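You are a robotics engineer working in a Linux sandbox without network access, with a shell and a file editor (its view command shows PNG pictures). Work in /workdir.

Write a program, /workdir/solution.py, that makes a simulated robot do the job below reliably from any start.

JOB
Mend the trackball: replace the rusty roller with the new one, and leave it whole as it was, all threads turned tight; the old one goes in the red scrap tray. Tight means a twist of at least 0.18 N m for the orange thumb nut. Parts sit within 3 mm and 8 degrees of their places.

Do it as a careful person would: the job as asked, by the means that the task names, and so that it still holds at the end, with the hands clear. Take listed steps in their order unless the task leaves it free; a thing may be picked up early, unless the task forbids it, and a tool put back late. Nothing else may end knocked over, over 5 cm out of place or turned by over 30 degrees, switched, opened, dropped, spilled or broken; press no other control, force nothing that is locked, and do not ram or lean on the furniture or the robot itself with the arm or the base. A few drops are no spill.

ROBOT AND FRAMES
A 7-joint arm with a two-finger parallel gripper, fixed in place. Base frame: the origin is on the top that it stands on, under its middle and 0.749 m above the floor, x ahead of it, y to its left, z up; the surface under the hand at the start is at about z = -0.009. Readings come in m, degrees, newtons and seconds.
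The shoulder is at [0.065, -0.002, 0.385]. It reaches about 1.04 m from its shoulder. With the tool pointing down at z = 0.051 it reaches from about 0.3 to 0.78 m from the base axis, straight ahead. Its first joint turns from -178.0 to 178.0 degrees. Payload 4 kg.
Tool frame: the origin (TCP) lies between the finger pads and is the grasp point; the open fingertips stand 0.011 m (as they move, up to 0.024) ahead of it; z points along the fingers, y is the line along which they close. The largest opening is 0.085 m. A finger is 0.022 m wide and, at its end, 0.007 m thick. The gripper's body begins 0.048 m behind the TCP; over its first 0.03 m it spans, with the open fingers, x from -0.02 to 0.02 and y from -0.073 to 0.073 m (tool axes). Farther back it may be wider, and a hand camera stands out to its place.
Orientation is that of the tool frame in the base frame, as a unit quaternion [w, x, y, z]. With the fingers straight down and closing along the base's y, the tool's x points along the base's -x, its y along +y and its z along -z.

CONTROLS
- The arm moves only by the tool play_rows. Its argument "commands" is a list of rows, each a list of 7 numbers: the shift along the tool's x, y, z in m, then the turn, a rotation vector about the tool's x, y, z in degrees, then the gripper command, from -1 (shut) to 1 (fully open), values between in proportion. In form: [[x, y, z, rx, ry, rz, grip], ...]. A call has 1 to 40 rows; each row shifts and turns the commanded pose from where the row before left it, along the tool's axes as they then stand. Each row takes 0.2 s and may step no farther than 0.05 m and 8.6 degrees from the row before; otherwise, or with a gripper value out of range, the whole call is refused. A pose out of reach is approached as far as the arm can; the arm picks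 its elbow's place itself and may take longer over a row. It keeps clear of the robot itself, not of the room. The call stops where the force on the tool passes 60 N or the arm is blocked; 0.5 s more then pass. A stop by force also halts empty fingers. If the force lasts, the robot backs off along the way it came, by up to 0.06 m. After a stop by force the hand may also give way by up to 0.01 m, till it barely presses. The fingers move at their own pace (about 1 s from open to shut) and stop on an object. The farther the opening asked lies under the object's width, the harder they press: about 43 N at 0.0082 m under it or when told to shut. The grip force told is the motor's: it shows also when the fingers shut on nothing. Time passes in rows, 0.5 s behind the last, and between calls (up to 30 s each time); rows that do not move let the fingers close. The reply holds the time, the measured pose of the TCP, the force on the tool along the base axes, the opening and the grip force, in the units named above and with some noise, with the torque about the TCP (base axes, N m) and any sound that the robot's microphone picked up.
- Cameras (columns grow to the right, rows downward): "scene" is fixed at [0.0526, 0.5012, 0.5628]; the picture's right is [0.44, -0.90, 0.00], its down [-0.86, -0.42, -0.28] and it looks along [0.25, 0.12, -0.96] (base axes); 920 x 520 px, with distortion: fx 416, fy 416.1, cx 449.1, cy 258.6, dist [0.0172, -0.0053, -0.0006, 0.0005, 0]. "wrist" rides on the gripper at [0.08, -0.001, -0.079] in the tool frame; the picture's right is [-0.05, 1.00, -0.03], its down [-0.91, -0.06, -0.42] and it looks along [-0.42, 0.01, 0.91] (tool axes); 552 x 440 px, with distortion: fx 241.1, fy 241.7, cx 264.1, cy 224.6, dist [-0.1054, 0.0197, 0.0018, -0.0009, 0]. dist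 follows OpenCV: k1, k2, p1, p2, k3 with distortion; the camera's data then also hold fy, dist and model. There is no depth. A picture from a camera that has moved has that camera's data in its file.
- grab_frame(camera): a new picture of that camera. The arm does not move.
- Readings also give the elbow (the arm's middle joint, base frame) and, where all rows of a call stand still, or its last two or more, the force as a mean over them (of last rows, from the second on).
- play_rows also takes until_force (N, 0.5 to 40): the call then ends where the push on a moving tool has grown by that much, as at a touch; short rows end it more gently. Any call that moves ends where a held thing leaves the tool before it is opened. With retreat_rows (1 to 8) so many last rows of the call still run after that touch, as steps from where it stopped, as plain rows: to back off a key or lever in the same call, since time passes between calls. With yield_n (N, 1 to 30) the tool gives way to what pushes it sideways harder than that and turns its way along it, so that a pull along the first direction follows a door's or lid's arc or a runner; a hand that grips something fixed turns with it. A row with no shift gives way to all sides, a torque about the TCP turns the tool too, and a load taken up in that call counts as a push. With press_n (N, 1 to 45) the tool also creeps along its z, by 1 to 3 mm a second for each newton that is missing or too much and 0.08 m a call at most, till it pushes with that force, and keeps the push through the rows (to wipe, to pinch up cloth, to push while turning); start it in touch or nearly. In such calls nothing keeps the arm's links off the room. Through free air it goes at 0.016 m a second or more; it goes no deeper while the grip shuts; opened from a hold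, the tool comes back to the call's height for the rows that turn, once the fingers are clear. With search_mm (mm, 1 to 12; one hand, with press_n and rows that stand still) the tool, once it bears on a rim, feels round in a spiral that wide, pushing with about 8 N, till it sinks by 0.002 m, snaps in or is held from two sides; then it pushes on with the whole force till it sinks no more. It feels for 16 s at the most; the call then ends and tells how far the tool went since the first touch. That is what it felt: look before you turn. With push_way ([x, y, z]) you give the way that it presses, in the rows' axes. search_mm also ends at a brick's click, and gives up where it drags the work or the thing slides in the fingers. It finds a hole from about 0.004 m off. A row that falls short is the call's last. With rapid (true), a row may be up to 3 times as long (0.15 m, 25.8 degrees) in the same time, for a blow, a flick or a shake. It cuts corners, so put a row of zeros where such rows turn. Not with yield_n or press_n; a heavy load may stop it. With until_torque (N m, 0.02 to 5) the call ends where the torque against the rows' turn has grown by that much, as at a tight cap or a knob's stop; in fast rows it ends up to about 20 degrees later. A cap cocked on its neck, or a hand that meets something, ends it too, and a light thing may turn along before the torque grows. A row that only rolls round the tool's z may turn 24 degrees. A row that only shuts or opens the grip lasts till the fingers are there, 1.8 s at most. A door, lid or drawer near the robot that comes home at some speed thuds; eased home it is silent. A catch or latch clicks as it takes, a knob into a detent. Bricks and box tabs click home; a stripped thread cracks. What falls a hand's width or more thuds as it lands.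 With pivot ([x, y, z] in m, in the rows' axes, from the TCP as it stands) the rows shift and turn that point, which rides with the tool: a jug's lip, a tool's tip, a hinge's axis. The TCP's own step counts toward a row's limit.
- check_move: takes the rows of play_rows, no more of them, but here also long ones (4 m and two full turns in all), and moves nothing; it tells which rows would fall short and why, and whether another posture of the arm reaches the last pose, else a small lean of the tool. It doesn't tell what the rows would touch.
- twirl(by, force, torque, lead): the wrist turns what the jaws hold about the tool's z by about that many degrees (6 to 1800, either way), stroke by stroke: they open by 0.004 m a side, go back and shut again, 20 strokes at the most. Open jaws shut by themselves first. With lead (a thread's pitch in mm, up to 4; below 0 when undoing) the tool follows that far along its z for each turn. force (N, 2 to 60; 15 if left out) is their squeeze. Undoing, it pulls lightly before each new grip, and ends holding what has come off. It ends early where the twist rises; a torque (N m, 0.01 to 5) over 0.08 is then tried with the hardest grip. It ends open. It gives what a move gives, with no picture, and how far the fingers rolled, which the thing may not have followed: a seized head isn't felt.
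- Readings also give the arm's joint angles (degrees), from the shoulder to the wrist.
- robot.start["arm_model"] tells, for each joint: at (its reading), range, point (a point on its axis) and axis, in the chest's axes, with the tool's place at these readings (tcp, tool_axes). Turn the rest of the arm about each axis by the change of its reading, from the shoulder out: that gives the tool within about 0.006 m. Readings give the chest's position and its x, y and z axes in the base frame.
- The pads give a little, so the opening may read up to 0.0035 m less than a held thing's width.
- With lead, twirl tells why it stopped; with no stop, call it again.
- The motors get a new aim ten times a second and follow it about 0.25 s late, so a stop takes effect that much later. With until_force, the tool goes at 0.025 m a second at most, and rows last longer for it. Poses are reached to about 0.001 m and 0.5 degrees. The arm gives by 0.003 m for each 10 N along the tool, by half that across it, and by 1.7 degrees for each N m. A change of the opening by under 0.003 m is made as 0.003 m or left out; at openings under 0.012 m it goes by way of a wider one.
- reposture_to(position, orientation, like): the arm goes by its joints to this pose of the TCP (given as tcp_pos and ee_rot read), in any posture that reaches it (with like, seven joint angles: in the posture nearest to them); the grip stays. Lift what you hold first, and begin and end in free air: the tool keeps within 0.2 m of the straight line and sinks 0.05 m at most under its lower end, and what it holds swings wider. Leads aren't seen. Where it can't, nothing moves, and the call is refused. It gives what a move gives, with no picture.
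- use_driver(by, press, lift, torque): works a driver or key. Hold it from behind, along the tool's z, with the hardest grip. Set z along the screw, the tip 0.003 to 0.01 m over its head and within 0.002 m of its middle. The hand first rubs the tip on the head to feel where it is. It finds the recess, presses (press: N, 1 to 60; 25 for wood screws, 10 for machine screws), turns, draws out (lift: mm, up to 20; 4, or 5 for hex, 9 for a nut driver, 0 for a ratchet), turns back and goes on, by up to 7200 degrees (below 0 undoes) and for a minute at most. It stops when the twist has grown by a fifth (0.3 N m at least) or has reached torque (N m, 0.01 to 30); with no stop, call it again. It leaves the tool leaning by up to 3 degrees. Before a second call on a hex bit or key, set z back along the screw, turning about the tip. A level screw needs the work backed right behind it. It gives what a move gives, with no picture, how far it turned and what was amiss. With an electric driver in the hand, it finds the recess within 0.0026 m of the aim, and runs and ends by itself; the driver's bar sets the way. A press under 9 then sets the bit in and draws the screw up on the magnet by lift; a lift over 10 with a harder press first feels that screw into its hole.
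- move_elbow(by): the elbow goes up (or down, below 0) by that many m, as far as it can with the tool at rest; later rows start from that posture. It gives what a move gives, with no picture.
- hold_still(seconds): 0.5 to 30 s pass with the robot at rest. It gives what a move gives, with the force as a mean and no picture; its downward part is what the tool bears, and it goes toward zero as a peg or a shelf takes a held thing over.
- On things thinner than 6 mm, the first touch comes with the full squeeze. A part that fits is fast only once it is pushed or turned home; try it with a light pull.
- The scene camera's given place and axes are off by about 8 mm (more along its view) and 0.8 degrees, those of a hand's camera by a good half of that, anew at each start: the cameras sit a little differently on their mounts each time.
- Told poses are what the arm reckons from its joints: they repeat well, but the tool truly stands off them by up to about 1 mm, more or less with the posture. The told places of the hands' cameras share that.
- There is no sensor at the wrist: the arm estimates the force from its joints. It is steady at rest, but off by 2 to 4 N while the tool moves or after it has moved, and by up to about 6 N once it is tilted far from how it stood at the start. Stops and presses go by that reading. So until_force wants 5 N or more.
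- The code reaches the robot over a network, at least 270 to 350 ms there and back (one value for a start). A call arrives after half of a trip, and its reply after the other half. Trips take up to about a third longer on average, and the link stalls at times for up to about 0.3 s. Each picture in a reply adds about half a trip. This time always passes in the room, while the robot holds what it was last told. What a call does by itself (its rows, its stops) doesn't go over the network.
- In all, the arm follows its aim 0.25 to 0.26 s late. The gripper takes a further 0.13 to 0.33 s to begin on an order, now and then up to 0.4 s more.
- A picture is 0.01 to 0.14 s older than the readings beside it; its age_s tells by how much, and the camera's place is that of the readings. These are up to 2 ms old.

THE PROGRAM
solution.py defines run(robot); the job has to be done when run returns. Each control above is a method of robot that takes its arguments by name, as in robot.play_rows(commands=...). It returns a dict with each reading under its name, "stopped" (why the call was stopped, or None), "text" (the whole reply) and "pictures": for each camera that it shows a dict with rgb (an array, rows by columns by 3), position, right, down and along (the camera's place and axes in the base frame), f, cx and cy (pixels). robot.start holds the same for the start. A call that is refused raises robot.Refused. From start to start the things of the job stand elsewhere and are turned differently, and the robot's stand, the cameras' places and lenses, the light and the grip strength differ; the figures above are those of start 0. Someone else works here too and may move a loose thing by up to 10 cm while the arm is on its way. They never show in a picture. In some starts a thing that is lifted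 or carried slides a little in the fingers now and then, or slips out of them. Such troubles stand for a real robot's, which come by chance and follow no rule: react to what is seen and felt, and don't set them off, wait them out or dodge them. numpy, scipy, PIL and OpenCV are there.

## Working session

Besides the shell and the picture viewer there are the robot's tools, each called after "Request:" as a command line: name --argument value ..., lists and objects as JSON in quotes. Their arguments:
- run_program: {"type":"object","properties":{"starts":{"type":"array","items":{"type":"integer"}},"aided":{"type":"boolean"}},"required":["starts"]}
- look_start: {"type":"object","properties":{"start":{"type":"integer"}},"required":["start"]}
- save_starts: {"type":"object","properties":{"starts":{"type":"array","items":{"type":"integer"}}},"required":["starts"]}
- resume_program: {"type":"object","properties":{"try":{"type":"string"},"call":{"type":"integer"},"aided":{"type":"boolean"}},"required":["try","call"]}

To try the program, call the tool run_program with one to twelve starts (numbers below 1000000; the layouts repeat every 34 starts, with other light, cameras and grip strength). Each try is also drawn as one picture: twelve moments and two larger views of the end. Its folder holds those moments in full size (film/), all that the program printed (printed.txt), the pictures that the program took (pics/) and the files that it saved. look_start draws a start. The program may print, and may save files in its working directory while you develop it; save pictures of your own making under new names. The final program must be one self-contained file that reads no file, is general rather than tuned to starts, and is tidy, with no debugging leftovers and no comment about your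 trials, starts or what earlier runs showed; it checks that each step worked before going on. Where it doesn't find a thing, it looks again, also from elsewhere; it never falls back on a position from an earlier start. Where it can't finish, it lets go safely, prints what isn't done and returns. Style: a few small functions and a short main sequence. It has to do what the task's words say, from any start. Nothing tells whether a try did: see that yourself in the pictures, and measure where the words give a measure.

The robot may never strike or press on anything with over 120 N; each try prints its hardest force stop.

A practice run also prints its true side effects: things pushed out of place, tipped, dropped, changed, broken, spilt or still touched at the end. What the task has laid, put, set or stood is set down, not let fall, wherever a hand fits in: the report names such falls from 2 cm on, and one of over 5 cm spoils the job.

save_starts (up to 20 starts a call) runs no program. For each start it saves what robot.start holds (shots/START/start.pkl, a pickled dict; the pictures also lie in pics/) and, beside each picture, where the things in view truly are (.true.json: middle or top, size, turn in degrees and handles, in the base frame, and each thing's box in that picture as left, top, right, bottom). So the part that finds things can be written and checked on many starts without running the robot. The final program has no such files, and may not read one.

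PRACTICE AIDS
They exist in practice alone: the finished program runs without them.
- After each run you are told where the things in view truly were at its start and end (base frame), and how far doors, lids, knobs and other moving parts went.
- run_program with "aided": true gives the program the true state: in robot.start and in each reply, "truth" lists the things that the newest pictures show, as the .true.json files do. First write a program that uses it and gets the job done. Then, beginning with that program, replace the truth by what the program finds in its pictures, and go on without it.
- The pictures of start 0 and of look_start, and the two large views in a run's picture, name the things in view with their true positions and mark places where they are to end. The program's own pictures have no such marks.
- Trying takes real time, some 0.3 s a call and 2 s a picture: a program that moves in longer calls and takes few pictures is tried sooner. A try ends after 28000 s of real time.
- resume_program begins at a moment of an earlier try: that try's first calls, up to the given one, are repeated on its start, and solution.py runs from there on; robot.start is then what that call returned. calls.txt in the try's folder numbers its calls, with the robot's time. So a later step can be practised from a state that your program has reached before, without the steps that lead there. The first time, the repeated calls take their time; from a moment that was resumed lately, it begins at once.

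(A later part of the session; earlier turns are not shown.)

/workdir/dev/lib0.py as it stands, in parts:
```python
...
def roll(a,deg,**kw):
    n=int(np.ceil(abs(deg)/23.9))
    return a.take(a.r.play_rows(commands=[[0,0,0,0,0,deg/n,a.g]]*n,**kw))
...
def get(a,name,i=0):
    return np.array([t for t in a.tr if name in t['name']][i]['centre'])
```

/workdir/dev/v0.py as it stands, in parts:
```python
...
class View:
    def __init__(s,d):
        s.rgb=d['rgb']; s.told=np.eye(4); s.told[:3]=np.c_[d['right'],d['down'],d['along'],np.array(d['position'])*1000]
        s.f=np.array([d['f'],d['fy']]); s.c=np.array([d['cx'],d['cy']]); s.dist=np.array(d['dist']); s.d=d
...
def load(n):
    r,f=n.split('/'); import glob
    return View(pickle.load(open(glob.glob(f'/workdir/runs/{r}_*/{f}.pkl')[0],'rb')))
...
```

View /workdir/dev/m.png

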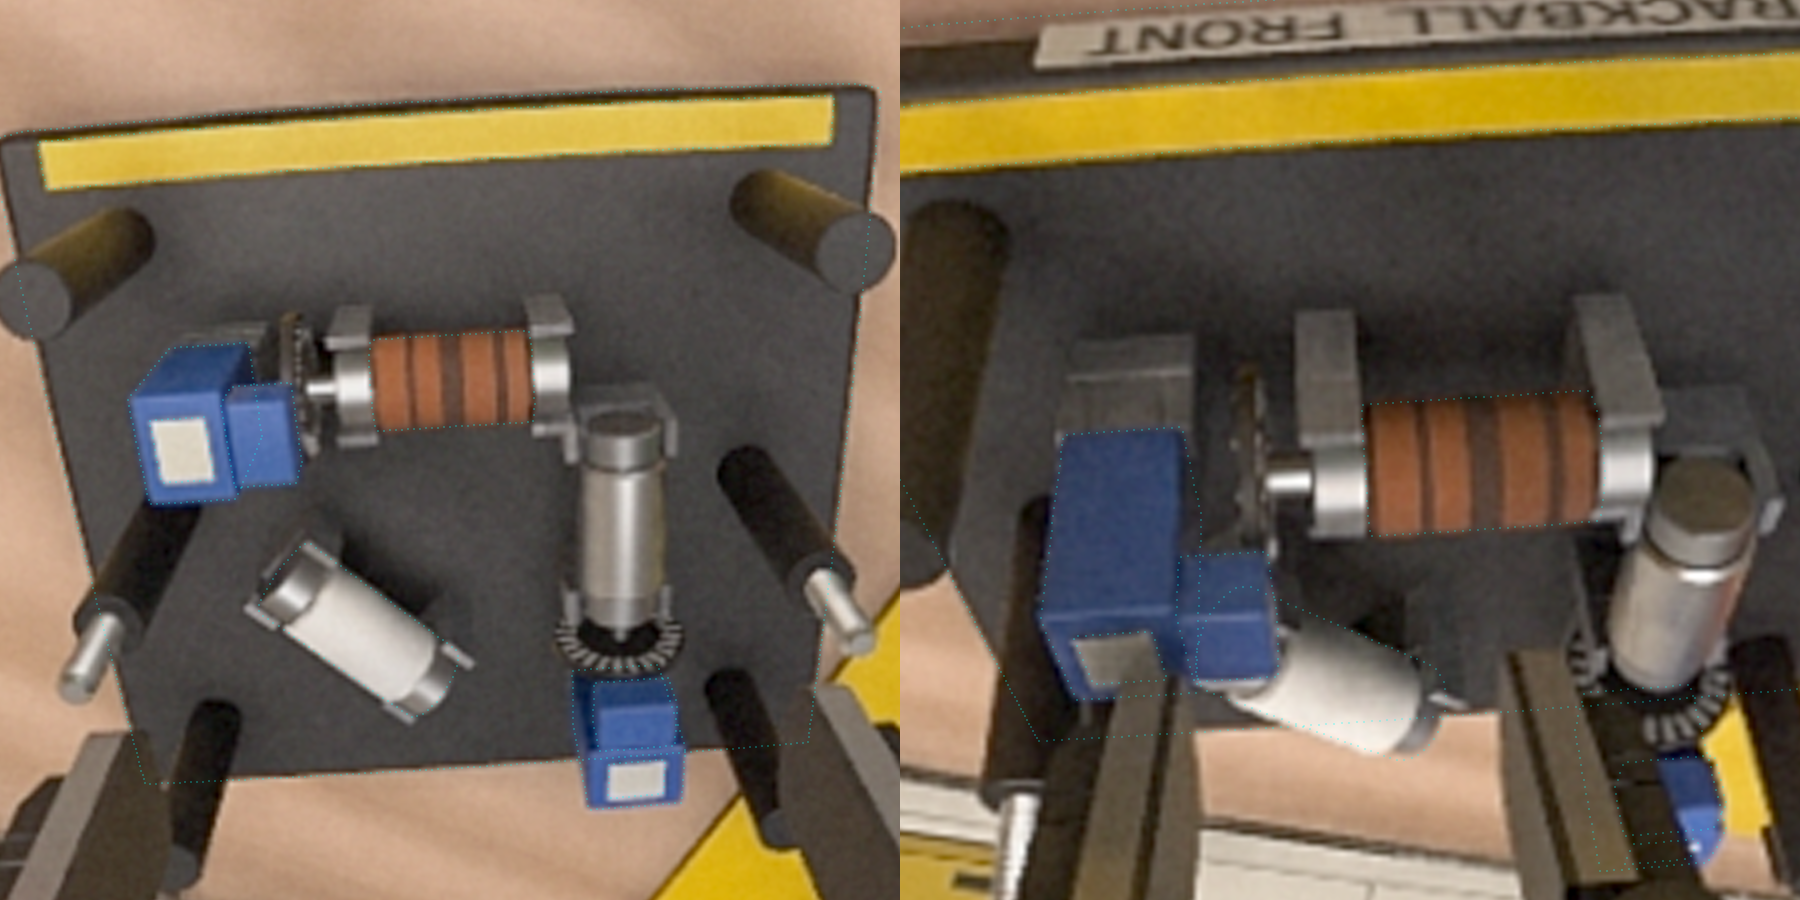

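```bash
mkdir -p /workdir/src; cd /workdir/src; cat > 1_geometry.py <<'E'
"""Mend a trackball: open it, swap the rusty roller for the new one, and close it again.

Lengths are in mm and angles in degrees. Poses are 4 x 4 matrices in the robot's base frame.
"""
from dataclasses import dataclass

import cv2
import numpy as np
from numpy.linalg import inv, norm
from scipy.optimize import least_squares
from scipy.spatial.transform import Rotation


class Trouble(Exception):
    """A step did not work."""


# ---------------------------------------------------------------- geometry

UP = np.array([0.0, 0.0, 1.0])


def frame(shift=(0, 0, 0), turn=(0, 0, 0)):
    pose = np.eye(4)
    pose[:3, :3] = Rotation.from_rotvec(turn, degrees=True).as_matrix()
    pose[:3, 3] = shift
    return pose


def spin(yaw):
    return frame(turn=(0, 0, yaw))


def shifted(pose, by):
    return frame(by) @ pose


def raised(pose, by):
    return shifted(pose, by * UP)


def turned(pose, turn, pivot):
    return frame(pivot, turn) @ frame(-pivot) @ pose


def apply(pose, points):
    return np.asarray(points) @ pose[:3, :3].T + pose[:3, 3]


def turn_of(pose):
    return Rotation.from_matrix(pose[:3, :3]).as_rotvec(degrees=True)


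def turn_between(a, b):
    """The shortest turn that takes direction a to direction b."""
    axis = np.cross(a, b)
    return axis / max(norm(axis), 1e-9) * np.degrees(np.arctan2(norm(axis), np.dot(a, b)))


def bearing(vector):
    return np.degrees(np.arctan2(vector[1], vector[0]))


def wrap(angle):
    return (angle + 180) % 360 - 180


def apart(a, b):
    """The level distance between two poses."""
    return norm(a[:2, 3] - b[:2, 3])


def box(xs, ys, zs):
    return np.array([[x, y, z] for x in xs for y in ys for z in zs], float)


def post(radius, zs, x=0, y=0):
    ring = np.radians(np.arange(0, 360, 10))
    return np.array([[x + radius * np.cos(a), y + radius * np.sin(a), z] for z in zs for a in ring])


def rod(radius, xs):
    return post(radius, xs)[:, [2, 0, 1]]


def sphere(radius):
    levels = np.radians(np.arange(-85, 90, 10))
    return np.vstack([post(radius * np.cos(a), [radius * np.sin(a)]) for a in levels])


def level_grid(centre, radius, cell):
    """Points of a level square round centre; rows run along y and columns along x."""
    count = int(radius / cell)
    x, y = np.meshgrid(*[np.arange(-count, count + 1) * cell] * 2)
    return np.dstack([x, y, 0 * x]) + centre


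E
cat > 2_parts.py <<'E'
# ---------------------------------------------------------------- the things
# A shape is a list of (colour, corners of a convex solid) at nominal size, lowest solid first.

NUT = [("orange", post(12.45, (0, 15.4)))]
COVER = [("yellow", box((-73, 73), (-64, 64), (0, 4))),
         ("not yellow", post(34, (4, 11))),
         ("dark", box((-19.6, 19.6), (50.6, 57.8), (4, 19.6))),
         ("dark", box((-19.6, 19.6), (-57.8, -50.6), (4, 19.6)))]
BALL = [("red", sphere(28.6))]
SENSOR = [("blue", box((-6.9, 6.9), (-8.8, 8.8), (8.4, 33.1))),
          ("blue", box((-16.3, -6.9), (-6.9, 6.9), (25.2, 32.8)))]
LABEL = [("not blue", box((-4.1, 4.1), (-5.15, 5.15), (33.1, 33.2)))]
BARREL, BEARINGS, WHEEL = rod(7.9, (-13.4, 13.4)), rod(6.5, (-19.5, 19.5)), rod(12.7, (25.4, 27.2))
NEW_ROLLER = [("grey", BEARINGS), ("grey", BARREL), ("grey", WHEEL)]
RUSTY_ROLLER = [("rust", BARREL)]
BASE = [("dark", box((-79.3, 79.3), (-73.4, 73.4), (2, 14))),
        ("yellow", box((-70.4, 70.4), (-72.2, -64), (13.9, 14)))]
SCRAP_TRAY = [("red", box((-64, 64), (-64, 64), (2, 28)))]
SPARES_TRAY = [("green", box((-75, 75), (-90, 90), (0, 10)))]

# Where the parts sit, in the frame of the trackball's base.
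COVER_SEAT = frame((0, 0, 58.2))
NUT_SEATS = [frame((-58, 0, 62.2)), frame((58, 0, 62.2))]
BALL_SEAT = frame((0, 0, 53.6))
ROLLER_SEATS = [frame((0, -29.2, 31.8)), frame((-29.2, 0, 31.8), (0, 0, 90))]
SENSOR_SEATS = [seat @ frame((41.2, 0, -9.8)) for seat in ROLLER_SEATS]


def posed(shape, pose):
    return [(colour, apply(pose, corners)) for colour, corners in shape]


def scaled(shape, scale):
    return [(colour, corners * scale) for colour, corners in shape]


BALL_CAP = [("red", np.vstack([post(24, [69]), post(15, [78])]))]
CLOSED = posed(COVER, COVER_SEAT) + BALL_CAP


E
cat > 3_vision.py <<'E'
# ---------------------------------------------------------------- seeing

def ramp(value, zero, one):
    return np.clip((value - zero) / (one - zero), 0, 1)


COLOURS = {
    "yellow": lambda r, g, b: (ramp(g / r, .52, .63) * ramp(g / r, 1.2, 1.05)
                               * ramp(b / g, .5, .33) * ramp(r, 35, 70)),
    "orange": lambda r, g, b: (ramp(g / r, .68, .58) * ramp(g / r, .3, .4)
                               * ramp(b / g, .78, .58) * ramp(r, 35, 60)),
    "red": lambda r, g, b: ramp(g / r, .5, .33) * ramp(r, 30, 60),
    "rust": lambda r, g, b: ramp(g / r, .85, .65),
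    "blue": lambda r, g, b: ramp(b / r, 1.25, 1.7) * ramp(b / g, 1.1, 1.3),
    "green": lambda r, g, b: ramp(g / r, 1.3, 1.9) * ramp(g / b, 1.25, 1.6),
    "grey": lambda r, g, b: ramp(np.maximum(r, g) / np.minimum(r, b), 1.9, 1.3),
    "dark": lambda r, g, b: ramp(np.maximum(r, g), 105, 65),
}


def tone(rgb, colour):
    """How much each pixel has the named colour, from 0 to 1."""
    if colour.startswith("not "):
        return 1 - tone(rgb, colour[4:])
    return COLOURS[colour](*np.moveaxis(np.maximum(rgb, 0) + 4, -1, 0))


def paint(canvas, points, value):
    hull = cv2.convexHull(np.round(points * 16).astype(np.int32))
    cv2.fillConvexPoly(canvas, hull, value, shift=4)


def camera_pose(picture):
    pose = frame(np.multiply(picture["position"], 1000))
    pose[:3, :3] = np.c_[picture["right"], picture["down"], picture["along"]]
    return pose


class View:
    """A picture with its camera. error is the camera's true pose in its told frame."""

    def __init__(self, picture, error=np.eye(4), blinds=()):
        self.rgb = cv2.GaussianBlur(np.asarray(picture["rgb"], np.float32), (0, 0), 0.7)
        self.told = camera_pose(picture)
        self.pose = self.told @ error
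        self.focal = np.array([picture["f"], picture.get("fy", picture["f"])])
        self.centre = np.array([picture["cx"], picture["cy"]])
        self.distortion = picture.get("dist", np.zeros(5))
        hidden = np.zeros(self.rgb.shape[:2], np.uint8)
        for corners in blinds:
            paint(hidden, self.project(corners), 1)
        self.clear = 1 - hidden.astype(np.float32)
        self.clear[:3] = self.clear[-3:] = self.clear[:, :3] = self.clear[:, -3:] = 0

    def slopes(self, points):
        local = apply(inv(self.pose), points)
        return np.clip(local[..., :2] / np.maximum(local[..., 2:], 1), -3, 3)

    def project(self, points):
        x, y = np.moveaxis(self.slopes(points), -1, 0)
        k1, k2, p1, p2, k3 = self.distortion
        r = np.minimum(x * x + y * y, 4)
        k = 1 + r * (k1 + r * (k2 + r * k3))
        bent = [x * k + 2 * p1 * x * y + p2 * (r + 2 * x * x),
                y * k + 2 * p2 * x * y + p1 * (r + 2 * y * y)]
        return np.stack(bent, -1) * self.focal + self.centre

    def sample(self, pixels):
        """The colours at a grid of pixel positions, and which of them are in clear view."""
        pixels = pixels.astype(np.float32)
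        return (cv2.remap(self.rgb, pixels, None, cv2.INTER_CUBIC, borderMode=cv2.BORDER_REPLICATE),
                cv2.remap(self.clear, pixels, None, cv2.INTER_LINEAR) > 0.99)

    def outline(self, corners):
        """Points along a solid's outline, as weights of its corners, with pixels and normals."""
        hull = cv2.convexHull(np.float32(self.slopes(corners) * 1000), returnPoints=False)[:, 0]
        first, second = hull, np.roll(hull, -1)
        pixels = self.project(corners)
        ends = np.r_[0, np.cumsum(norm(pixels[second] - pixels[first], axis=1))]
        count = int(np.clip(ends[-1] / 2.5, 12, 160))
        spots = (np.arange(count) + 0.5) / count * ends[-1]
        side = np.searchsorted(ends, spots) - 1
        share = (spots - ends[side]) / np.diff(ends)[side]
        weights = np.zeros((count, len(corners)))
        weights[np.arange(count), first[side]] = 1 - share
        weights[np.arange(count), second[side]] = share
        points = weights @ corners
        pixels = self.project(points)
        along = self.project(points + 0.01 * (corners[second] - corners[first])[side]) - pixels
        return weights, pixels, along[:, ::-1] * [1, -1] / (norm(along, axis=1)[:, None] + 1e-12)

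    def edges(self, shape, pose, reach):
        """Look up to reach pixels across a shape's outline for where its colours end.

        Gives rows of (point of the shape, pixel found, normal) and the number of points in view.
        """
        steps = np.arange(-reach - 2, reach + 2.1, 0.5)
        found, in_view = [], 0
        for colour, corners in shape:
            weights, pixels, normals = self.outline(apply(pose, corners))
            rgb, clear = self.sample(pixels[:, None] + steps[:, None] * normals[:, None])
            tones = tone(rgb, colour)
            drop = tones[:, :-8] - tones[:, 8:]
            slope = norm(rgb[:, 5:-3] - rgb[:, 3:-5], axis=2)
            peak = (slope >= np.roll(slope, 1, 1)) & (slope > np.roll(slope, -1, 1))
            peak &= (drop > 0.3) & clear[:, :-8] & clear[:, 8:]
            merit = peak * drop * np.sqrt(slope) * np.exp(-0.5 * (steps[4:-4] / reach) ** 2)
            row, best = np.arange(len(pixels)), merit[:, 1:-1].argmax(1) + 1
            before, top, after = (slope[row, best + k] for k in (-1, 0, 1))
            offset = steps[best + 4] + (after - before) / np.maximum(2 * top - before - after, 1e-6) / 4
            rows = np.c_[weights @ corners, pixels + offset[:, None] * normals, normals]
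            found.append(rows[merit[row, best] > 0])
            in_view += clear[:, len(steps) // 2].sum()
        return np.vstack(found), in_view

    def misses(self, edges, pose):
        """By how many pixels the shape at pose misses the edges found."""
        return ((self.project(apply(pose, edges[:, :3])) - edges[:, 3:5]) * edges[:, 5:]).sum(1)

    def support(self, shape, pose):
        """The share of a shape's outline that the picture bears out."""
        edges, in_view = self.edges(shape, pose, 2)
        return (abs(self.misses(edges, pose)) < 1.3).sum() / max(in_view, 20)


LEVEL = (8, 8, 0, 0, 0, 8)


def fit(views, shape, guess, spread=LEVEL, reaches=(10, 6, 3, 2)):
    """Move a shape onto its edges. spread: how far it may shift and turn on its own axes."""
    def pose_at(x):
        return guess @ frame(*np.reshape(x * spread, (2, 3)))

    def misses(x):
        return np.concatenate([v.misses(e, pose_at(x)) for v, e in zip(views, edges)] + [x])

    x = np.zeros(6)
    for reach in reaches:
        edges = [view.edges(shape, pose_at(x), reach)[0] for view in views]
        x = least_squares(misses, x, loss="cauchy", f_scale=reach / 3, max_nfev=15).x
    return pose_at(x)


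def calibrate(views, shape, guess, scale, error):
    """Fit a level shape's pose and scale together with the error of the hand's camera."""
    spread = np.array([20, 20, 8, 0.1, 6, 6, 12, 0.6, 0.6, 0.6])

    def unpack(x):
        x = x * spread
        camera = error @ frame(x[4:7], x[7:])
        for view in views:
            view.pose = view.told @ camera
        return guess @ frame((x[0], x[1], 0), (0, 0, x[2])), scale + x[3], camera

    def sized(x):
        pose, size, _ = unpack(x)
        return pose @ np.diag([size, size, size, 1])

    def misses(x):
        pose = sized(x)
        return np.concatenate([v.misses(e, pose) for v, e in zip(views, edges)] + [x])

    x = np.zeros(10)
    for reach in (16, 12, 8, 4, 2, 2):
        pose = sized(x)
        edges = [view.edges(shape, pose, reach)[0] for view in views]
        x = least_squares(misses, x, loss="cauchy", f_scale=reach / 3, max_nfev=15).x
    return unpack(x)


def search(view, shape, poses, radius):
    """Slide a shape over the level from each of the poses; gives (overlap, pose), best first."""
    corners = np.vstack([c for _, c in shape])
    middle = (corners.min(0) + corners.max(0)) / 2
    size = norm(corners - middle, axis=1).max()
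    cell = max(size / 24, radius / 200)
    centre = np.mean([apply(pose, middle) for pose in poses], axis=0)
    grid = level_grid(centre, radius + 2 * size, cell)
    rgb, clear = view.sample(view.project(grid))
    colours = sorted({colour for colour, _ in shape if not colour.startswith("not ")})
    tones = [tone(rgb, colour) * clear for colour in colours]
    eye, half = view.pose[:3, 3], int(2 * size / cell)

    def slide(pose):
        here = apply(pose, middle)
        labels = np.zeros((2 * half + 1,) * 2, np.uint8)
        for colour, points in posed(shape, pose):
            cast = eye + (points - eye) * (centre[2] - eye[2]) / (points[:, 2:] - eye[2])
            label = colours.index(colour) + 1 if colour in colours else 99
            paint(labels, (cast - here)[:, :2] / cell + half, label)
        around = np.float32(cv2.dilate(labels, np.ones((9, 9), np.uint8)) > 0)
        overlap = 0
        for label, seen in enumerate(tones, 1):
            mask = np.float32(labels == label)
            both = cv2.matchTemplate(seen, mask, cv2.TM_CCORR)
            either = mask.sum() + cv2.matchTemplate(seen, around - mask, cv2.TM_CCORR)
            overlap = overlap + both / (either + 1) / len(tones)
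        row, column = np.unravel_index(overlap.argmax(), overlap.shape)
        return overlap.max(), shifted(pose, (grid[row + half, column + half] - here) * [1, 1, 0])

    return sorted((slide(slide(pose)[1]) for pose in poses), key=lambda found: -found[0])


def all_yaws(pose, period=360, step=15):
    return [turned(pose, (0, 0, yaw), pose[:3, 3]) for yaw in np.arange(0, period, step) - period // (2 * step) * step]


E
cd ..; cat > dev/t_scene.py <<'E'
import pickle,json,time
exec(''.join(open(f'/workdir/src/{f}.py').read() for f in ('1_geometry','2_parts','3_vision')))
for s in range(34):
    d=pickle.load(open(f'shots/{s}/start.pkl','rb')); v=View(d['pictures']['scene'])
    T={t['name']:t for c in ('scene','wrist') for t in json.load(open(f'shots/{s}/pics/000_{c}.true.json'))['things']}
    t0=time.time(); out=[]
    for sh,n,per in ((CLOSED,'trackball base',180),(SCRAP_TRAY,'scrap',90),(SPARES_TRAY,'new roller',180)):
        sc,p=search(v,sh,all_yaws(frame((60,0,-5)),per),900)[0]
        c=np.array(T[n].get('centre',T[n].get('top')))*1e3
        out.append('%.2f d%4.0f y%4.0f'%(sc,norm(p[:2,3]-c[:2]),(bearing(p[:,0])-T[n]['yaw']+per/2)%per-per/2))
    print(s,' | '.join(out),'%.1fs'%(time.time()-t0))
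E
OMP_NUM_THREADS=1 python3 dev/t_scene.py
```

```text
0 0.55 d   9 y   0 | 0.78 d  13 y -12 | 0.88 d  51 y   1 0.3s
1 0.48 d  24 y  -9 | 0.78 d  14 y   6 | 0.87 d  66 y  -7 0.3s
2 0.57 d  12 y   2 | 0.96 d  26 y   0 | 0.78 d  37 y   3 0.3s
3 0.53 d   4 y  -2 | 0.50 d   6 y   2 | 0.78 d  37 y   8 0.3s
4 0.56 d   7 y   2 | 0.80 d  11 y   6 | 0.93 d  43 y  -3 0.3s
5 0.49 d   7 y  -7 | 0.83 d   6 y   1 | 0.85 d  48 y  -3 0.3s
6 0.55 d   5 y   3 | 0.77 d   8 y   1 | 0.77 d  41 y  -2 0.3s
7 0.58 d   2 y  -3 | 0.47 d  11 y   6 | 0.69 d  43 y  -9 0.3s
8 0.57 d   1 y  -1 | 0.94 d   7 y  -1 | 0.58 d   5 y -49 0.3s
9 0.51 d  20 y   0 | 0.86 d  24 y  -3 | 0.82 d  22 y   9 0.3s
10 0.54 d  22 y   7 | 0.44 d  19 y  -2 | 0.90 d  33 y   4 0.3s
11 0.51 d  12 y  -2 | 0.81 d  22 y  -9 | 0.90 d  45 y   5 0.3s
12 0.51 d   7 y   2 | 0.94 d  13 y   0 | 0.77 d  39 y   3 0.3s
13 0.59 d  12 y   1 | 0.82 d  17 y   6 | 0.20 d 131 y   1 0.3s
14 0.53 d  15 y   6 | 0.86 d  22 y   2 | 0.88 d  60 y   1 0.3s
15 0.51 d   3 y  -8 | 0.93 d  12 y  -3 | 0.79 d  53 y   1 0.3s
16 0.53 d   8 y  -6 | 0.67 d   6 y  -6 | 0.48 d  15 y -60 0.3s
17 0.47 d   6 y   6 | 0.81 d   6 y  -5 | 0.78 d  42 y  11 0.3s
18 0.55 d  14 y  -3 | 0.93 d  17 y  -4 | 0.56 d  34 y   0 0.3s
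19 0.48 d   5 y   6 | 0.85 d   1 y   4 | 0.43 d  17 y  80 0.3s
20 0.54 d  10 y  -6 | 0.78 d   6 y  -1 | 0.83 d  45 y   5 0.3s
21 0.52 d  18 y  -4 | 0.86 d  19 y   8 | 0.84 d  44 y   7 0.3s
22 0.37 d   5 y   7 | 0.92 d   5 y   4 | 0.80 d  45 y   3 0.3s
23 0.53 d  16 y  -6 | 0.71 d  11 y  17 | 0.94 d  29 y  -1 0.3s
24 0.53 d   5 y   6 | 0.82 d  10 y  -4 | 0.83 d  43 y   4 0.3s
25 0.58 d   5 y  -7 | 0.79 d  10 y  -2 | 0.84 d  48 y  -1 0.3s
26 0.56 d   4 y   1 | 0.80 d   3 y   6 | 0.83 d  43 y  -7 0.3s
27 0.49 d  21 y   2 | 0.66 d  25 y  13 | 0.81 d  24 y  -5 0.3s
28 0.46 d   8 y   6 | 0.40 d   9 y   6 | 0.87 d  37 y  -6 0.3s
29 0.48 d  10 y   7 | 0.93 d  10 y  -2 | 0.90 d  37 y  -4 0.3s
30 0.45 d   5 y   3 | 0.93 d   6 y  -4 | 0.71 d  40 y  -4 0.3s
31 0.54 d   5 y  -5 | 0.85 d   3 y  -7 | 0.94 d  47 y   1 0.3s
32 0.53 d   8 y   3 | 0.92 d  11 y   3 | 0.85 d  52 y   2 0.3s
33 0.57 d   6 y  -4 | 0.75 d   3 y   2 | 0.80 d  38 y  -1 0.3s
```

```bash
cd /workdir && ls && ls src dev runs && cat src/1_geometry.py src/2_parts.py
```

```text
dev
pics
runs
shots
solution.py
src
start0
dev:
D.npy
g1.py
g2.py
lib0.py
m.png
m2.png
mont.py
ov.py
ov_scene_0.png
ov_scene_12.png
ov_scene_24.png
ov_wrist_0.png
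ov_wrist_17.png
t_scene.py
v0.py

runs:
002_start1
004_start0
005_start0
006_start0
007_start0
008_start0
009_start0
010_start0
011_start0
012_start0
013_start0
014_start0
015_start0

src:
1_geometry.py
2_parts.py
3_vision.py
"""Mend a trackball: open it, swap the rusty roller for the new one, and close it again.

Lengths are in mm and angles in degrees. Poses are 4 x 4 matrices in the robot's base frame.
"""
from dataclasses import dataclass

import cv2
import numpy as np
from numpy.linalg import inv, norm
from scipy.optimize import least_squares
from scipy.spatial.transform import Rotation


class Trouble(Exception):
    """A step did not work."""


# ---------------------------------------------------------------- geometry

UP = np.array([0.0, 0.0, 1.0])


def frame(shift=(0, 0, 0), turn=(0, 0, 0)):
    pose = np.eye(4)
    pose[:3, :3] = Rotation.from_rotvec(turn, degrees=True).as_matrix()
    pose[:3, 3] = shift
    return pose


def spin(yaw):
    return frame(turn=(0, 0, yaw))


def shifted(pose, by):
    return frame(by) @ pose


def raised(pose, by):
    return shifted(pose, by * UP)


def turned(pose, turn, pivot):
    return frame(pivot, turn) @ frame(-pivot) @ pose


def apply(pose, points):
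    return np.asarray(points) @ pose[:3, :3].T + pose[:3, 3]


def turn_of(pose):
    return Rotation.from_matrix(pose[:3, :3]).as_rotvec(degrees=True)


def turn_between(a, b):
    """The shortest turn that takes direction a to direction b."""
    axis = np.cross(a, b)
    return axis / max(norm(axis), 1e-9) * np.degrees(np.arctan2(norm(axis), np.dot(a, b)))


def bearing(vector):
    return np.degrees(np.arctan2(vector[1], vector[0]))


def wrap(angle):
    return (angle + 180) % 360 - 180


def apart(a, b):
    """The level distance between two poses."""
    return norm(a[:2, 3] - b[:2, 3])


def box(xs, ys, zs):
    return np.array([[x, y, z] for x in xs for y in ys for z in zs], float)


def post(radius, zs, x=0, y=0):
    ring = np.radians(np.arange(0, 360, 10))
    return np.array([[x + radius * np.cos(a), y + radius * np.sin(a), z] for z in zs for a in ring])


def rod(radius, xs):
    return post(radius, xs)[:, [2, 0, 1]]


def sphere(radius):
    levels = np.radians(np.arange(-85, 90, 10))
    return np.vstack([post(radius * np.cos(a), [radius * np.sin(a)]) for a in levels])


def level_grid(centre, radius, cell):
    """Points of a level square round centre; rows run along y and columns along x."""
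    count = int(radius / cell)
    x, y = np.meshgrid(*[np.arange(-count, count + 1) * cell] * 2)
    return np.dstack([x, y, 0 * x]) + centre


# ---------------------------------------------------------------- the things
# A shape is a list of (colour, corners of a convex solid) at nominal size, lowest solid first.

NUT = [("orange", post(12.45, (0, 15.4)))]
COVER = [("yellow", box((-73, 73), (-64, 64), (0, 4))),
         ("not yellow", post(34, (4, 11))),
         ("dark", box((-19.6, 19.6), (50.6, 57.8), (4, 19.6))),
         ("dark", box((-19.6, 19.6), (-57.8, -50.6), (4, 19.6)))]
BALL = [("red", sphere(28.6))]
SENSOR = [("blue", box((-6.9, 6.9), (-8.8, 8.8), (8.4, 33.1))),
          ("blue", box((-16.3, -6.9), (-6.9, 6.9), (25.2, 32.8)))]
LABEL = [("not blue", box((-4.1, 4.1), (-5.15, 5.15), (33.1, 33.2)))]
BARREL, BEARINGS, WHEEL = rod(7.9, (-13.4, 13.4)), rod(6.5, (-19.5, 19.5)), rod(12.7, (25.4, 27.2))
NEW_ROLLER = [("grey", BEARINGS), ("grey", BARREL), ("grey", WHEEL)]
RUSTY_ROLLER = [("rust", BARREL)]
BASE = [("dark", box((-79.3, 79.3), (-73.4, 73.4), (2, 14))),
        ("yellow", box((-70.4, 70.4), (-72.2, -64), (13.9, 14)))]
SCRAP_TRAY = [("red", box((-64, 64), (-64, 64), (2, 28)))]
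SPARES_TRAY = [("green", box((-75, 75), (-90, 90), (0, 10)))]

# Where the parts sit, in the frame of the trackball's base.
COVER_SEAT = frame((0, 0, 58.2))
NUT_SEATS = [frame((-58, 0, 62.2)), frame((58, 0, 62.2))]
BALL_SEAT = frame((0, 0, 53.6))
ROLLER_SEATS = [frame((0, -29.2, 31.8)), frame((-29.2, 0, 31.8), (0, 0, 90))]
SENSOR_SEATS = [seat @ frame((41.2, 0, -9.8)) for seat in ROLLER_SEATS]


def posed(shape, pose):
    return [(colour, apply(pose, corners)) for colour, corners in shape]


def scaled(shape, scale):
    return [(colour, corners * scale) for colour, corners in shape]


BALL_CAP = [("red", np.vstack([post(24, [69]), post(15, [78])]))]
CLOSED = posed(COVER, COVER_SEAT) + BALL_CAP
```

```bash
cd /workdir && cat src/3_vision.py && cat dev/t_scene.py && cat dev/lib0.py && cat dev/mont.py
```

```text
# ---------------------------------------------------------------- seeing

def ramp(value, zero, one):
    return np.clip((value - zero) / (one - zero), 0, 1)


COLOURS = {
    "yellow": lambda r, g, b: (ramp(g / r, .52, .63) * ramp(g / r, 1.2, 1.05)
                               * ramp(b / g, .5, .33) * ramp(r, 35, 70)),
    "orange": lambda r, g, b: (ramp(g / r, .68, .58) * ramp(g / r, .3, .4)
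                               * ramp(b / g, .78, .58) * ramp(r, 35, 60)),
    "red": lambda r, g, b: ramp(g / r, .5, .33) * ramp(r, 30, 60),
    "rust": lambda r, g, b: ramp(g / r, .85, .65),
    "blue": lambda r, g, b: ramp(b / r, 1.25, 1.7) * ramp(b / g, 1.1, 1.3),
    "green": lambda r, g, b: ramp(g / r, 1.3, 1.9) * ramp(g / b, 1.25, 1.6),
    "grey": lambda r, g, b: ramp(np.maximum(r, g) / np.minimum(r, b), 1.9, 1.3),
    "dark": lambda r, g, b: ramp(np.maximum(r, g), 105, 65),
}


def tone(rgb, colour):
    """How much each pixel has the named colour, from 0 to 1."""
    if colour.startswith("not "):
        return 1 - tone(rgb, colour[4:])
    return COLOURS[colour](*np.moveaxis(np.maximum(rgb, 0) + 4, -1, 0))


def paint(canvas, points, value):
    hull = cv2.convexHull(np.round(points * 16).astype(np.int32))
    cv2.fillConvexPoly(canvas, hull, value, shift=4)


def camera_pose(picture):
    pose = frame(np.multiply(picture["position"], 1000))
    pose[:3, :3] = np.c_[picture["right"], picture["down"], picture["along"]]
    return pose


class View:
    """A picture with its camera. error is the camera's true pose in its told frame."""

    def __init__(self, picture, error=np.eye(4), blinds=()):
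        self.rgb = cv2.GaussianBlur(np.asarray(picture["rgb"], np.float32), (0, 0), 0.7)
        self.told = camera_pose(picture)
        self.pose = self.told @ error
        self.focal = np.array([picture["f"], picture.get("fy", picture["f"])])
        self.centre = np.array([picture["cx"], picture["cy"]])
        self.distortion = picture.get("dist", np.zeros(5))
        hidden = np.zeros(self.rgb.shape[:2], np.uint8)
        for corners in blinds:
            paint(hidden, self.project(corners), 1)
        self.clear = 1 - hidden.astype(np.float32)
        self.clear[:3] = self.clear[-3:] = self.clear[:, :3] = self.clear[:, -3:] = 0

    def slopes(self, points):
        local = apply(inv(self.pose), points)
        return np.clip(local[..., :2] / np.maximum(local[..., 2:], 1), -3, 3)

    def project(self, points):
        x, y = np.moveaxis(self.slopes(points), -1, 0)
        k1, k2, p1, p2, k3 = self.distortion
        r = np.minimum(x * x + y * y, 4)
        bent = [x * k + 2 * p1 * x * y + p2 * (r + 2 * x * x),
                y * k + 2 * p2 * x * y + p1 * (r + 2 * y * y)]
        return np.stack(bent, -1) * self.focal + self.centre

    def sample(self, pixels):
        """The colours at a grid of pixel positions, and which of them are in clear view."""
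        pixels = pixels.astype(np.float32)
        return (cv2.remap(self.rgb, pixels, None, cv2.INTER_CUBIC, borderMode=cv2.BORDER_REPLICATE),
                cv2.remap(self.clear, pixels, None, cv2.INTER_LINEAR) > 0.99)

    def outline(self, corners):
        """Points along a solid's outline, as weights of its corners, with pixels and normals."""
        hull = cv2.convexHull(np.float32(self.slopes(corners) * 1000), returnPoints=False)[:, 0]
        first, second = hull, np.roll(hull, -1)
        pixels = self.project(corners)
        ends = np.r_[0, np.cumsum(norm(pixels[second] - pixels[first], axis=1))]
        count = int(np.clip(ends[-1] / 2.5, 12, 160))
        spots = (np.arange(count) + 0.5) / count * ends[-1]
        side = np.searchsorted(ends, spots) - 1
        share = (spots - ends[side]) / np.diff(ends)[side]
        weights = np.zeros((count, len(corners)))
        weights[np.arange(count), first[side]] = 1 - share
        weights[np.arange(count), second[side]] = share
        points = weights @ corners
        pixels = self.project(points)
        along = self.project(points + 0.01 * (corners[second] - corners[first])[side]) - pixels
        return weights, pixels, along[:, ::-1] * [1, -1] / (norm(along, axis=1)[:, None] + 1e-12)

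    def edges(self, shape, pose, reach):
        """Look up to reach pixels across a shape's outline for where its colours end.

        Gives rows of (point of the shape, pixel found, normal) and the number of points in view.
        """
        steps = np.arange(-reach - 2, reach + 2.1, 0.5)
        found, in_view = [], 0
        for colour, corners in shape:
            weights, pixels, normals = self.outline(apply(pose, corners))
            rgb, clear = self.sample(pixels[:, None] + steps[:, None] * normals[:, None])
            tones = tone(rgb, colour)
            drop = tones[:, :-8] - tones[:, 8:]
            slope = norm(rgb[:, 5:-3] - rgb[:, 3:-5], axis=2)
            peak = (slope >= np.roll(slope, 1, 1)) & (slope > np.roll(slope, -1, 1))
            peak &= (drop > 0.3) & clear[:, :-8] & clear[:, 8:]
            merit = peak * drop * np.sqrt(slope) * np.exp(-0.5 * (steps[4:-4] / reach) ** 2)
            row, best = np.arange(len(pixels)), merit[:, 1:-1].argmax(1) + 1
            before, top, after = (slope[row, best + k] for k in (-1, 0, 1))
            offset = steps[best + 4] + (after - before) / np.maximum(2 * top - before - after, 1e-6) / 4
            rows = np.c_[weights @ corners, pixels + offset[:, None] * normals, normals]
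            found.append(rows[merit[row, best] > 0])
            in_view += clear[:, len(steps) // 2].sum()
        return np.vstack(found), in_view

    def misses(self, edges, pose):
        """By how many pixels the shape at pose misses the edges found."""
        return ((self.project(apply(pose, edges[:, :3])) - edges[:, 3:5]) * edges[:, 5:]).sum(1)

    def support(self, shape, pose):
        """The share of a shape's outline that the picture bears out."""
        edges, in_view = self.edges(shape, pose, 2)
        return (abs(self.misses(edges, pose)) < 1.3).sum() / max(in_view, 20)


LEVEL = (8, 8, 0, 0, 0, 8)


def fit(views, shape, guess, spread=LEVEL, reaches=(10, 6, 3, 2)):
    """Move a shape onto its edges. spread: how far it may shift and turn on its own axes."""
    def pose_at(x):
        return guess @ frame(*np.reshape(x * spread, (2, 3)))

    def misses(x):
        return np.concatenate([v.misses(e, pose_at(x)) for v, e in zip(views, edges)] + [x])

    x = np.zeros(6)
    for reach in reaches:
        edges = [view.edges(shape, pose_at(x), reach)[0] for view in views]
        x = least_squares(misses, x, loss="cauchy", f_scale=reach / 3, max_nfev=15).x
    return pose_at(x)


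def calibrate(views, shape, guess, scale, error):
    """Fit a level shape's pose and scale together with the error of the hand's camera."""
    spread = np.array([20, 20, 8, 0.1, 6, 6, 12, 0.6, 0.6, 0.6])

    def unpack(x):
        x = x * spread
        camera = error @ frame(x[4:7], x[7:])
        for view in views:
            view.pose = view.told @ camera
        return guess @ frame((x[0], x[1], 0), (0, 0, x[2])), scale + x[3], camera

    def sized(x):
        pose, size, _ = unpack(x)
        return pose @ np.diag([size, size, size, 1])

    def misses(x):
        pose = sized(x)
        return np.concatenate([v.misses(e, pose) for v, e in zip(views, edges)] + [x])

    x = np.zeros(10)
    for reach in (16, 12, 8, 4, 2, 2):
        pose = sized(x)
        edges = [view.edges(shape, pose, reach)[0] for view in views]
        x = least_squares(misses, x, loss="cauchy", f_scale=reach / 3, max_nfev=15).x
    return unpack(x)


def search(view, shape, poses, radius):
    """Slide a shape over the level from each of the poses; gives (overlap, pose), best first."""
    corners = np.vstack([c for _, c in shape])
    middle = (corners.min(0) + corners.max(0)) / 2
    size = norm(corners - middle, axis=1).max()
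    cell = max(size / 24, radius / 200)
    centre = np.mean([apply(pose, middle) for pose in poses], axis=0)
    grid = level_grid(centre, radius + 2 * size, cell)
    rgb, clear = view.sample(view.project(grid))
    colours = sorted({colour for colour, _ in shape if not colour.startswith("not ")})
    tones = [tone(rgb, colour) * clear for colour in colours]
    eye, half = view.pose[:3, 3], int(2 * size / cell)

    def slide(pose):
        here = apply(pose, middle)
        labels = np.zeros((2 * half + 1,) * 2, np.uint8)
        for colour, points in posed(shape, pose):
            cast = eye + (points - eye) * (centre[2] - eye[2]) / (points[:, 2:] - eye[2])
            label = colours.index(colour) + 1 if colour in colours else 99
            paint(labels, (cast - here)[:, :2] / cell + half, label)
        around = np.float32(cv2.dilate(labels, np.ones((9, 9), np.uint8)) > 0)
        overlap = 0
        for label, seen in enumerate(tones, 1):
            mask = np.float32(labels == label)
            both = cv2.matchTemplate(seen, mask, cv2.TM_CCORR)
            either = mask.sum() + cv2.matchTemplate(seen, around - mask, cv2.TM_CCORR)
            overlap = overlap + both / (either + 1) / len(tones)
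        row, column = np.unravel_index(overlap.argmax(), overlap.shape)
        return overlap.max(), shifted(pose, (grid[row + half, column + half] - here) * [1, 1, 0])

    return sorted((slide(slide(pose)[1]) for pose in poses), key=lambda found: -found[0])


def all_yaws(pose, period=360, step=15):
    return [turned(pose, (0, 0, yaw), pose[:3, 3]) for yaw in np.arange(0, period, step) - period // (2 * step) * step]


import pickle,json,time
exec(''.join(open(f'/workdir/src/{f}.py').read() for f in ('1_geometry','2_parts','3_vision')))
for s in range(34):
    d=pickle.load(open(f'shots/{s}/start.pkl','rb')); v=View(d['pictures']['scene'])
    T={t['name']:t for c in ('scene','wrist') for t in json.load(open(f'shots/{s}/pics/000_{c}.true.json'))['things']}
    t0=time.time(); out=[]
    for sh,n,per in ((CLOSED,'trackball base',180),(SCRAP_TRAY,'scrap',90),(SPARES_TRAY,'new roller',180)):
        sc,p=search(v,sh,all_yaws(frame((60,0,-5)),per),900)[0]
        c=np.array(T[n].get('centre',T[n].get('top')))*1e3
        out.append('%.2f d%4.0f y%4.0f'%(sc,norm(p[:2,3]-c[:2]),(bearing(p[:,0])-T[n]['yaw']+per/2)%per-per/2))
    print(s,' | '.join(out),'%.1fs'%(time.time()-t0))
import numpy as np, cv2, pickle, json
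from scipy.spatial.transform import Rotation as Rot
def Rq(q): return Rot.from_quat([q[1],q[2],q[3],q[0]]).as_matrix()
def down(yaw):
    c,s=np.cos(np.radians(yaw)),np.sin(np.radians(yaw))
    return np.array([[c,s,0],[s,-c,0],[0,0,-1.]])
def rv(v): return Rot.from_rotvec(v,degrees=True).as_matrix()
class A:
    def __init__(s,robot):
        s.r=robot; s.g=1.; s.n=0; s.truth={}; s.take(robot.start)
    def take(s,o):
        s.o=o
        if 'tcp_pos' in o: s.p=np.array(o['tcp_pos']); s.R=Rq(o['ee_rot'])
        tr=o.get('truth')
        if tr:
            s.tr=tr
        return o
    def show(s,tag=''):
        o=s.o; extra=[l[:150].replace("the force on the tool changed by as much as was asked; the commanded pose now lies on the row's line, as far along as the tool got","F") for l in o['text'].split('\n') if not l.startswith(('chest','elbow','ee_rot','joint','t:','tcp','wrist','mean','gr'))]
        print(tag,o['t'],np.round(s.p*1e3,1),'F',o.get('mean force',o['wrist_force']),'T',o['wrist_torque'],'w',o['gripper_width'],o['grasp_force'],[round(x) for x in o['joint angles']],*extra)
    def go(s,p,R=None,g=None,step=.04,ang=8,hold=0,**kw):
        R=s.R if R is None else R
        if g is not None: s.g=g
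        p=np.array(p,float)
        r=Rot.from_matrix(s.R.T@R).as_rotvec(degrees=True)
        n=int(max(1,np.ceil(np.linalg.norm(p-s.p)/step),np.ceil(np.linalg.norm(r)/ang)))
        rows=[];Rc=s.R
        for i in range(n):
            rows.append([*map(float,Rc.T@(p-s.p)/n),*map(float,r/n),s.g]); Rc=Rc@rv(r/n)
        rows+=[[0,0,0,0,0,0,s.g]]*hold
        return s.take(s.r.play_rows(commands=rows,**kw))
    def grip(s,w,n=1):
        s.g=float(np.clip(w/0.085*2-1,-1,1))
        return s.take(s.r.play_rows(commands=[[0,0,0,0,0,0,s.g]]*n))
    def snap(s,name,cam='wrist'):
        o=s.r.grab_frame(camera=cam); s.tr=o.get("truth")
        d=dict(o['pictures'][cam]); d['p']=s.p; d['R']=s.R; d['truth']=o.get('truth')
        pickle.dump(d,open(f'{name}.pkl','wb'))
        cv2.imwrite(f'{name}.png',d['rgb'][:,:,::-1])
        return d
def tr(a,*names):
    for t in a.tr:
        if not names or any(n in t['name'] for n in names): print('   T',t['name'],t.get('centre'),t['size'],t['yaw'],t.get('tilt'),t.get('foot_top_z'))
def yawof(a): return np.degrees(np.arctan2(a.R[1,0],a.R[0,0]))
def roll(a,deg,**kw):
    n=int(np.ceil(abs(deg)/23.9))
    return a.take(a.r.play_rows(commands=[[0,0,0,0,0,deg/n,a.g]]*n,**kw))
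Z=np.array([0,0,1.])
def settle(a,p,R,n=3,v=False):
    p=np.array(p,float)
    for i in range(n):
        a.go(p,R,hold=1)
        e=(a.p-p)*1e3; r=Rot.from_matrix(a.R@R.T).as_rotvec(degrees=True)
        if v: print('  err',e.round(2),r.round(2))
        if np.abs(e).max()<.25: break
def get(a,name,i=0):
    return np.array([t for t in a.tr if name in t['name']][i]['centre'])
import sys, cv2, numpy as np
# usage: mont.py out cols scale [crop x0,y0,x1,y1|-] files
out,cols,sc,crop=sys.argv[1],int(sys.argv[2]),float(sys.argv[3]),sys.argv[4]
ims=[]
for f in sys.argv[5:]:
    im=cv2.imread(f)
    if crop!='-':
        x0,y0,x1,y1=map(int,crop.split(',')); im=im[y0:y1,x0:x1]
    im=cv2.resize(im,None,fx=sc,fy=sc,interpolation=cv2.INTER_CUBIC if sc>1 else cv2.INTER_AREA)
    cv2.putText(im,'/'.join(f.split('/')[1:]).replace('pics/',''),(4,14),0,.45,(255,255,0),1); ims.append(im)
H=max(i.shape[0] for i in ims);W=max(i.shape[1] for i in ims)
ims=[cv2.copyMakeBorder(i,0,H-i.shape[0],0,W-i.shape[1],0) for i in ims]
while len(ims)%cols: ims.append(np.zeros_like(ims[0]))
cv2.imwrite(out,np.vstack([np.hstack(ims[i:i+cols]) for i in range(0,len(ims),cols)]))
```

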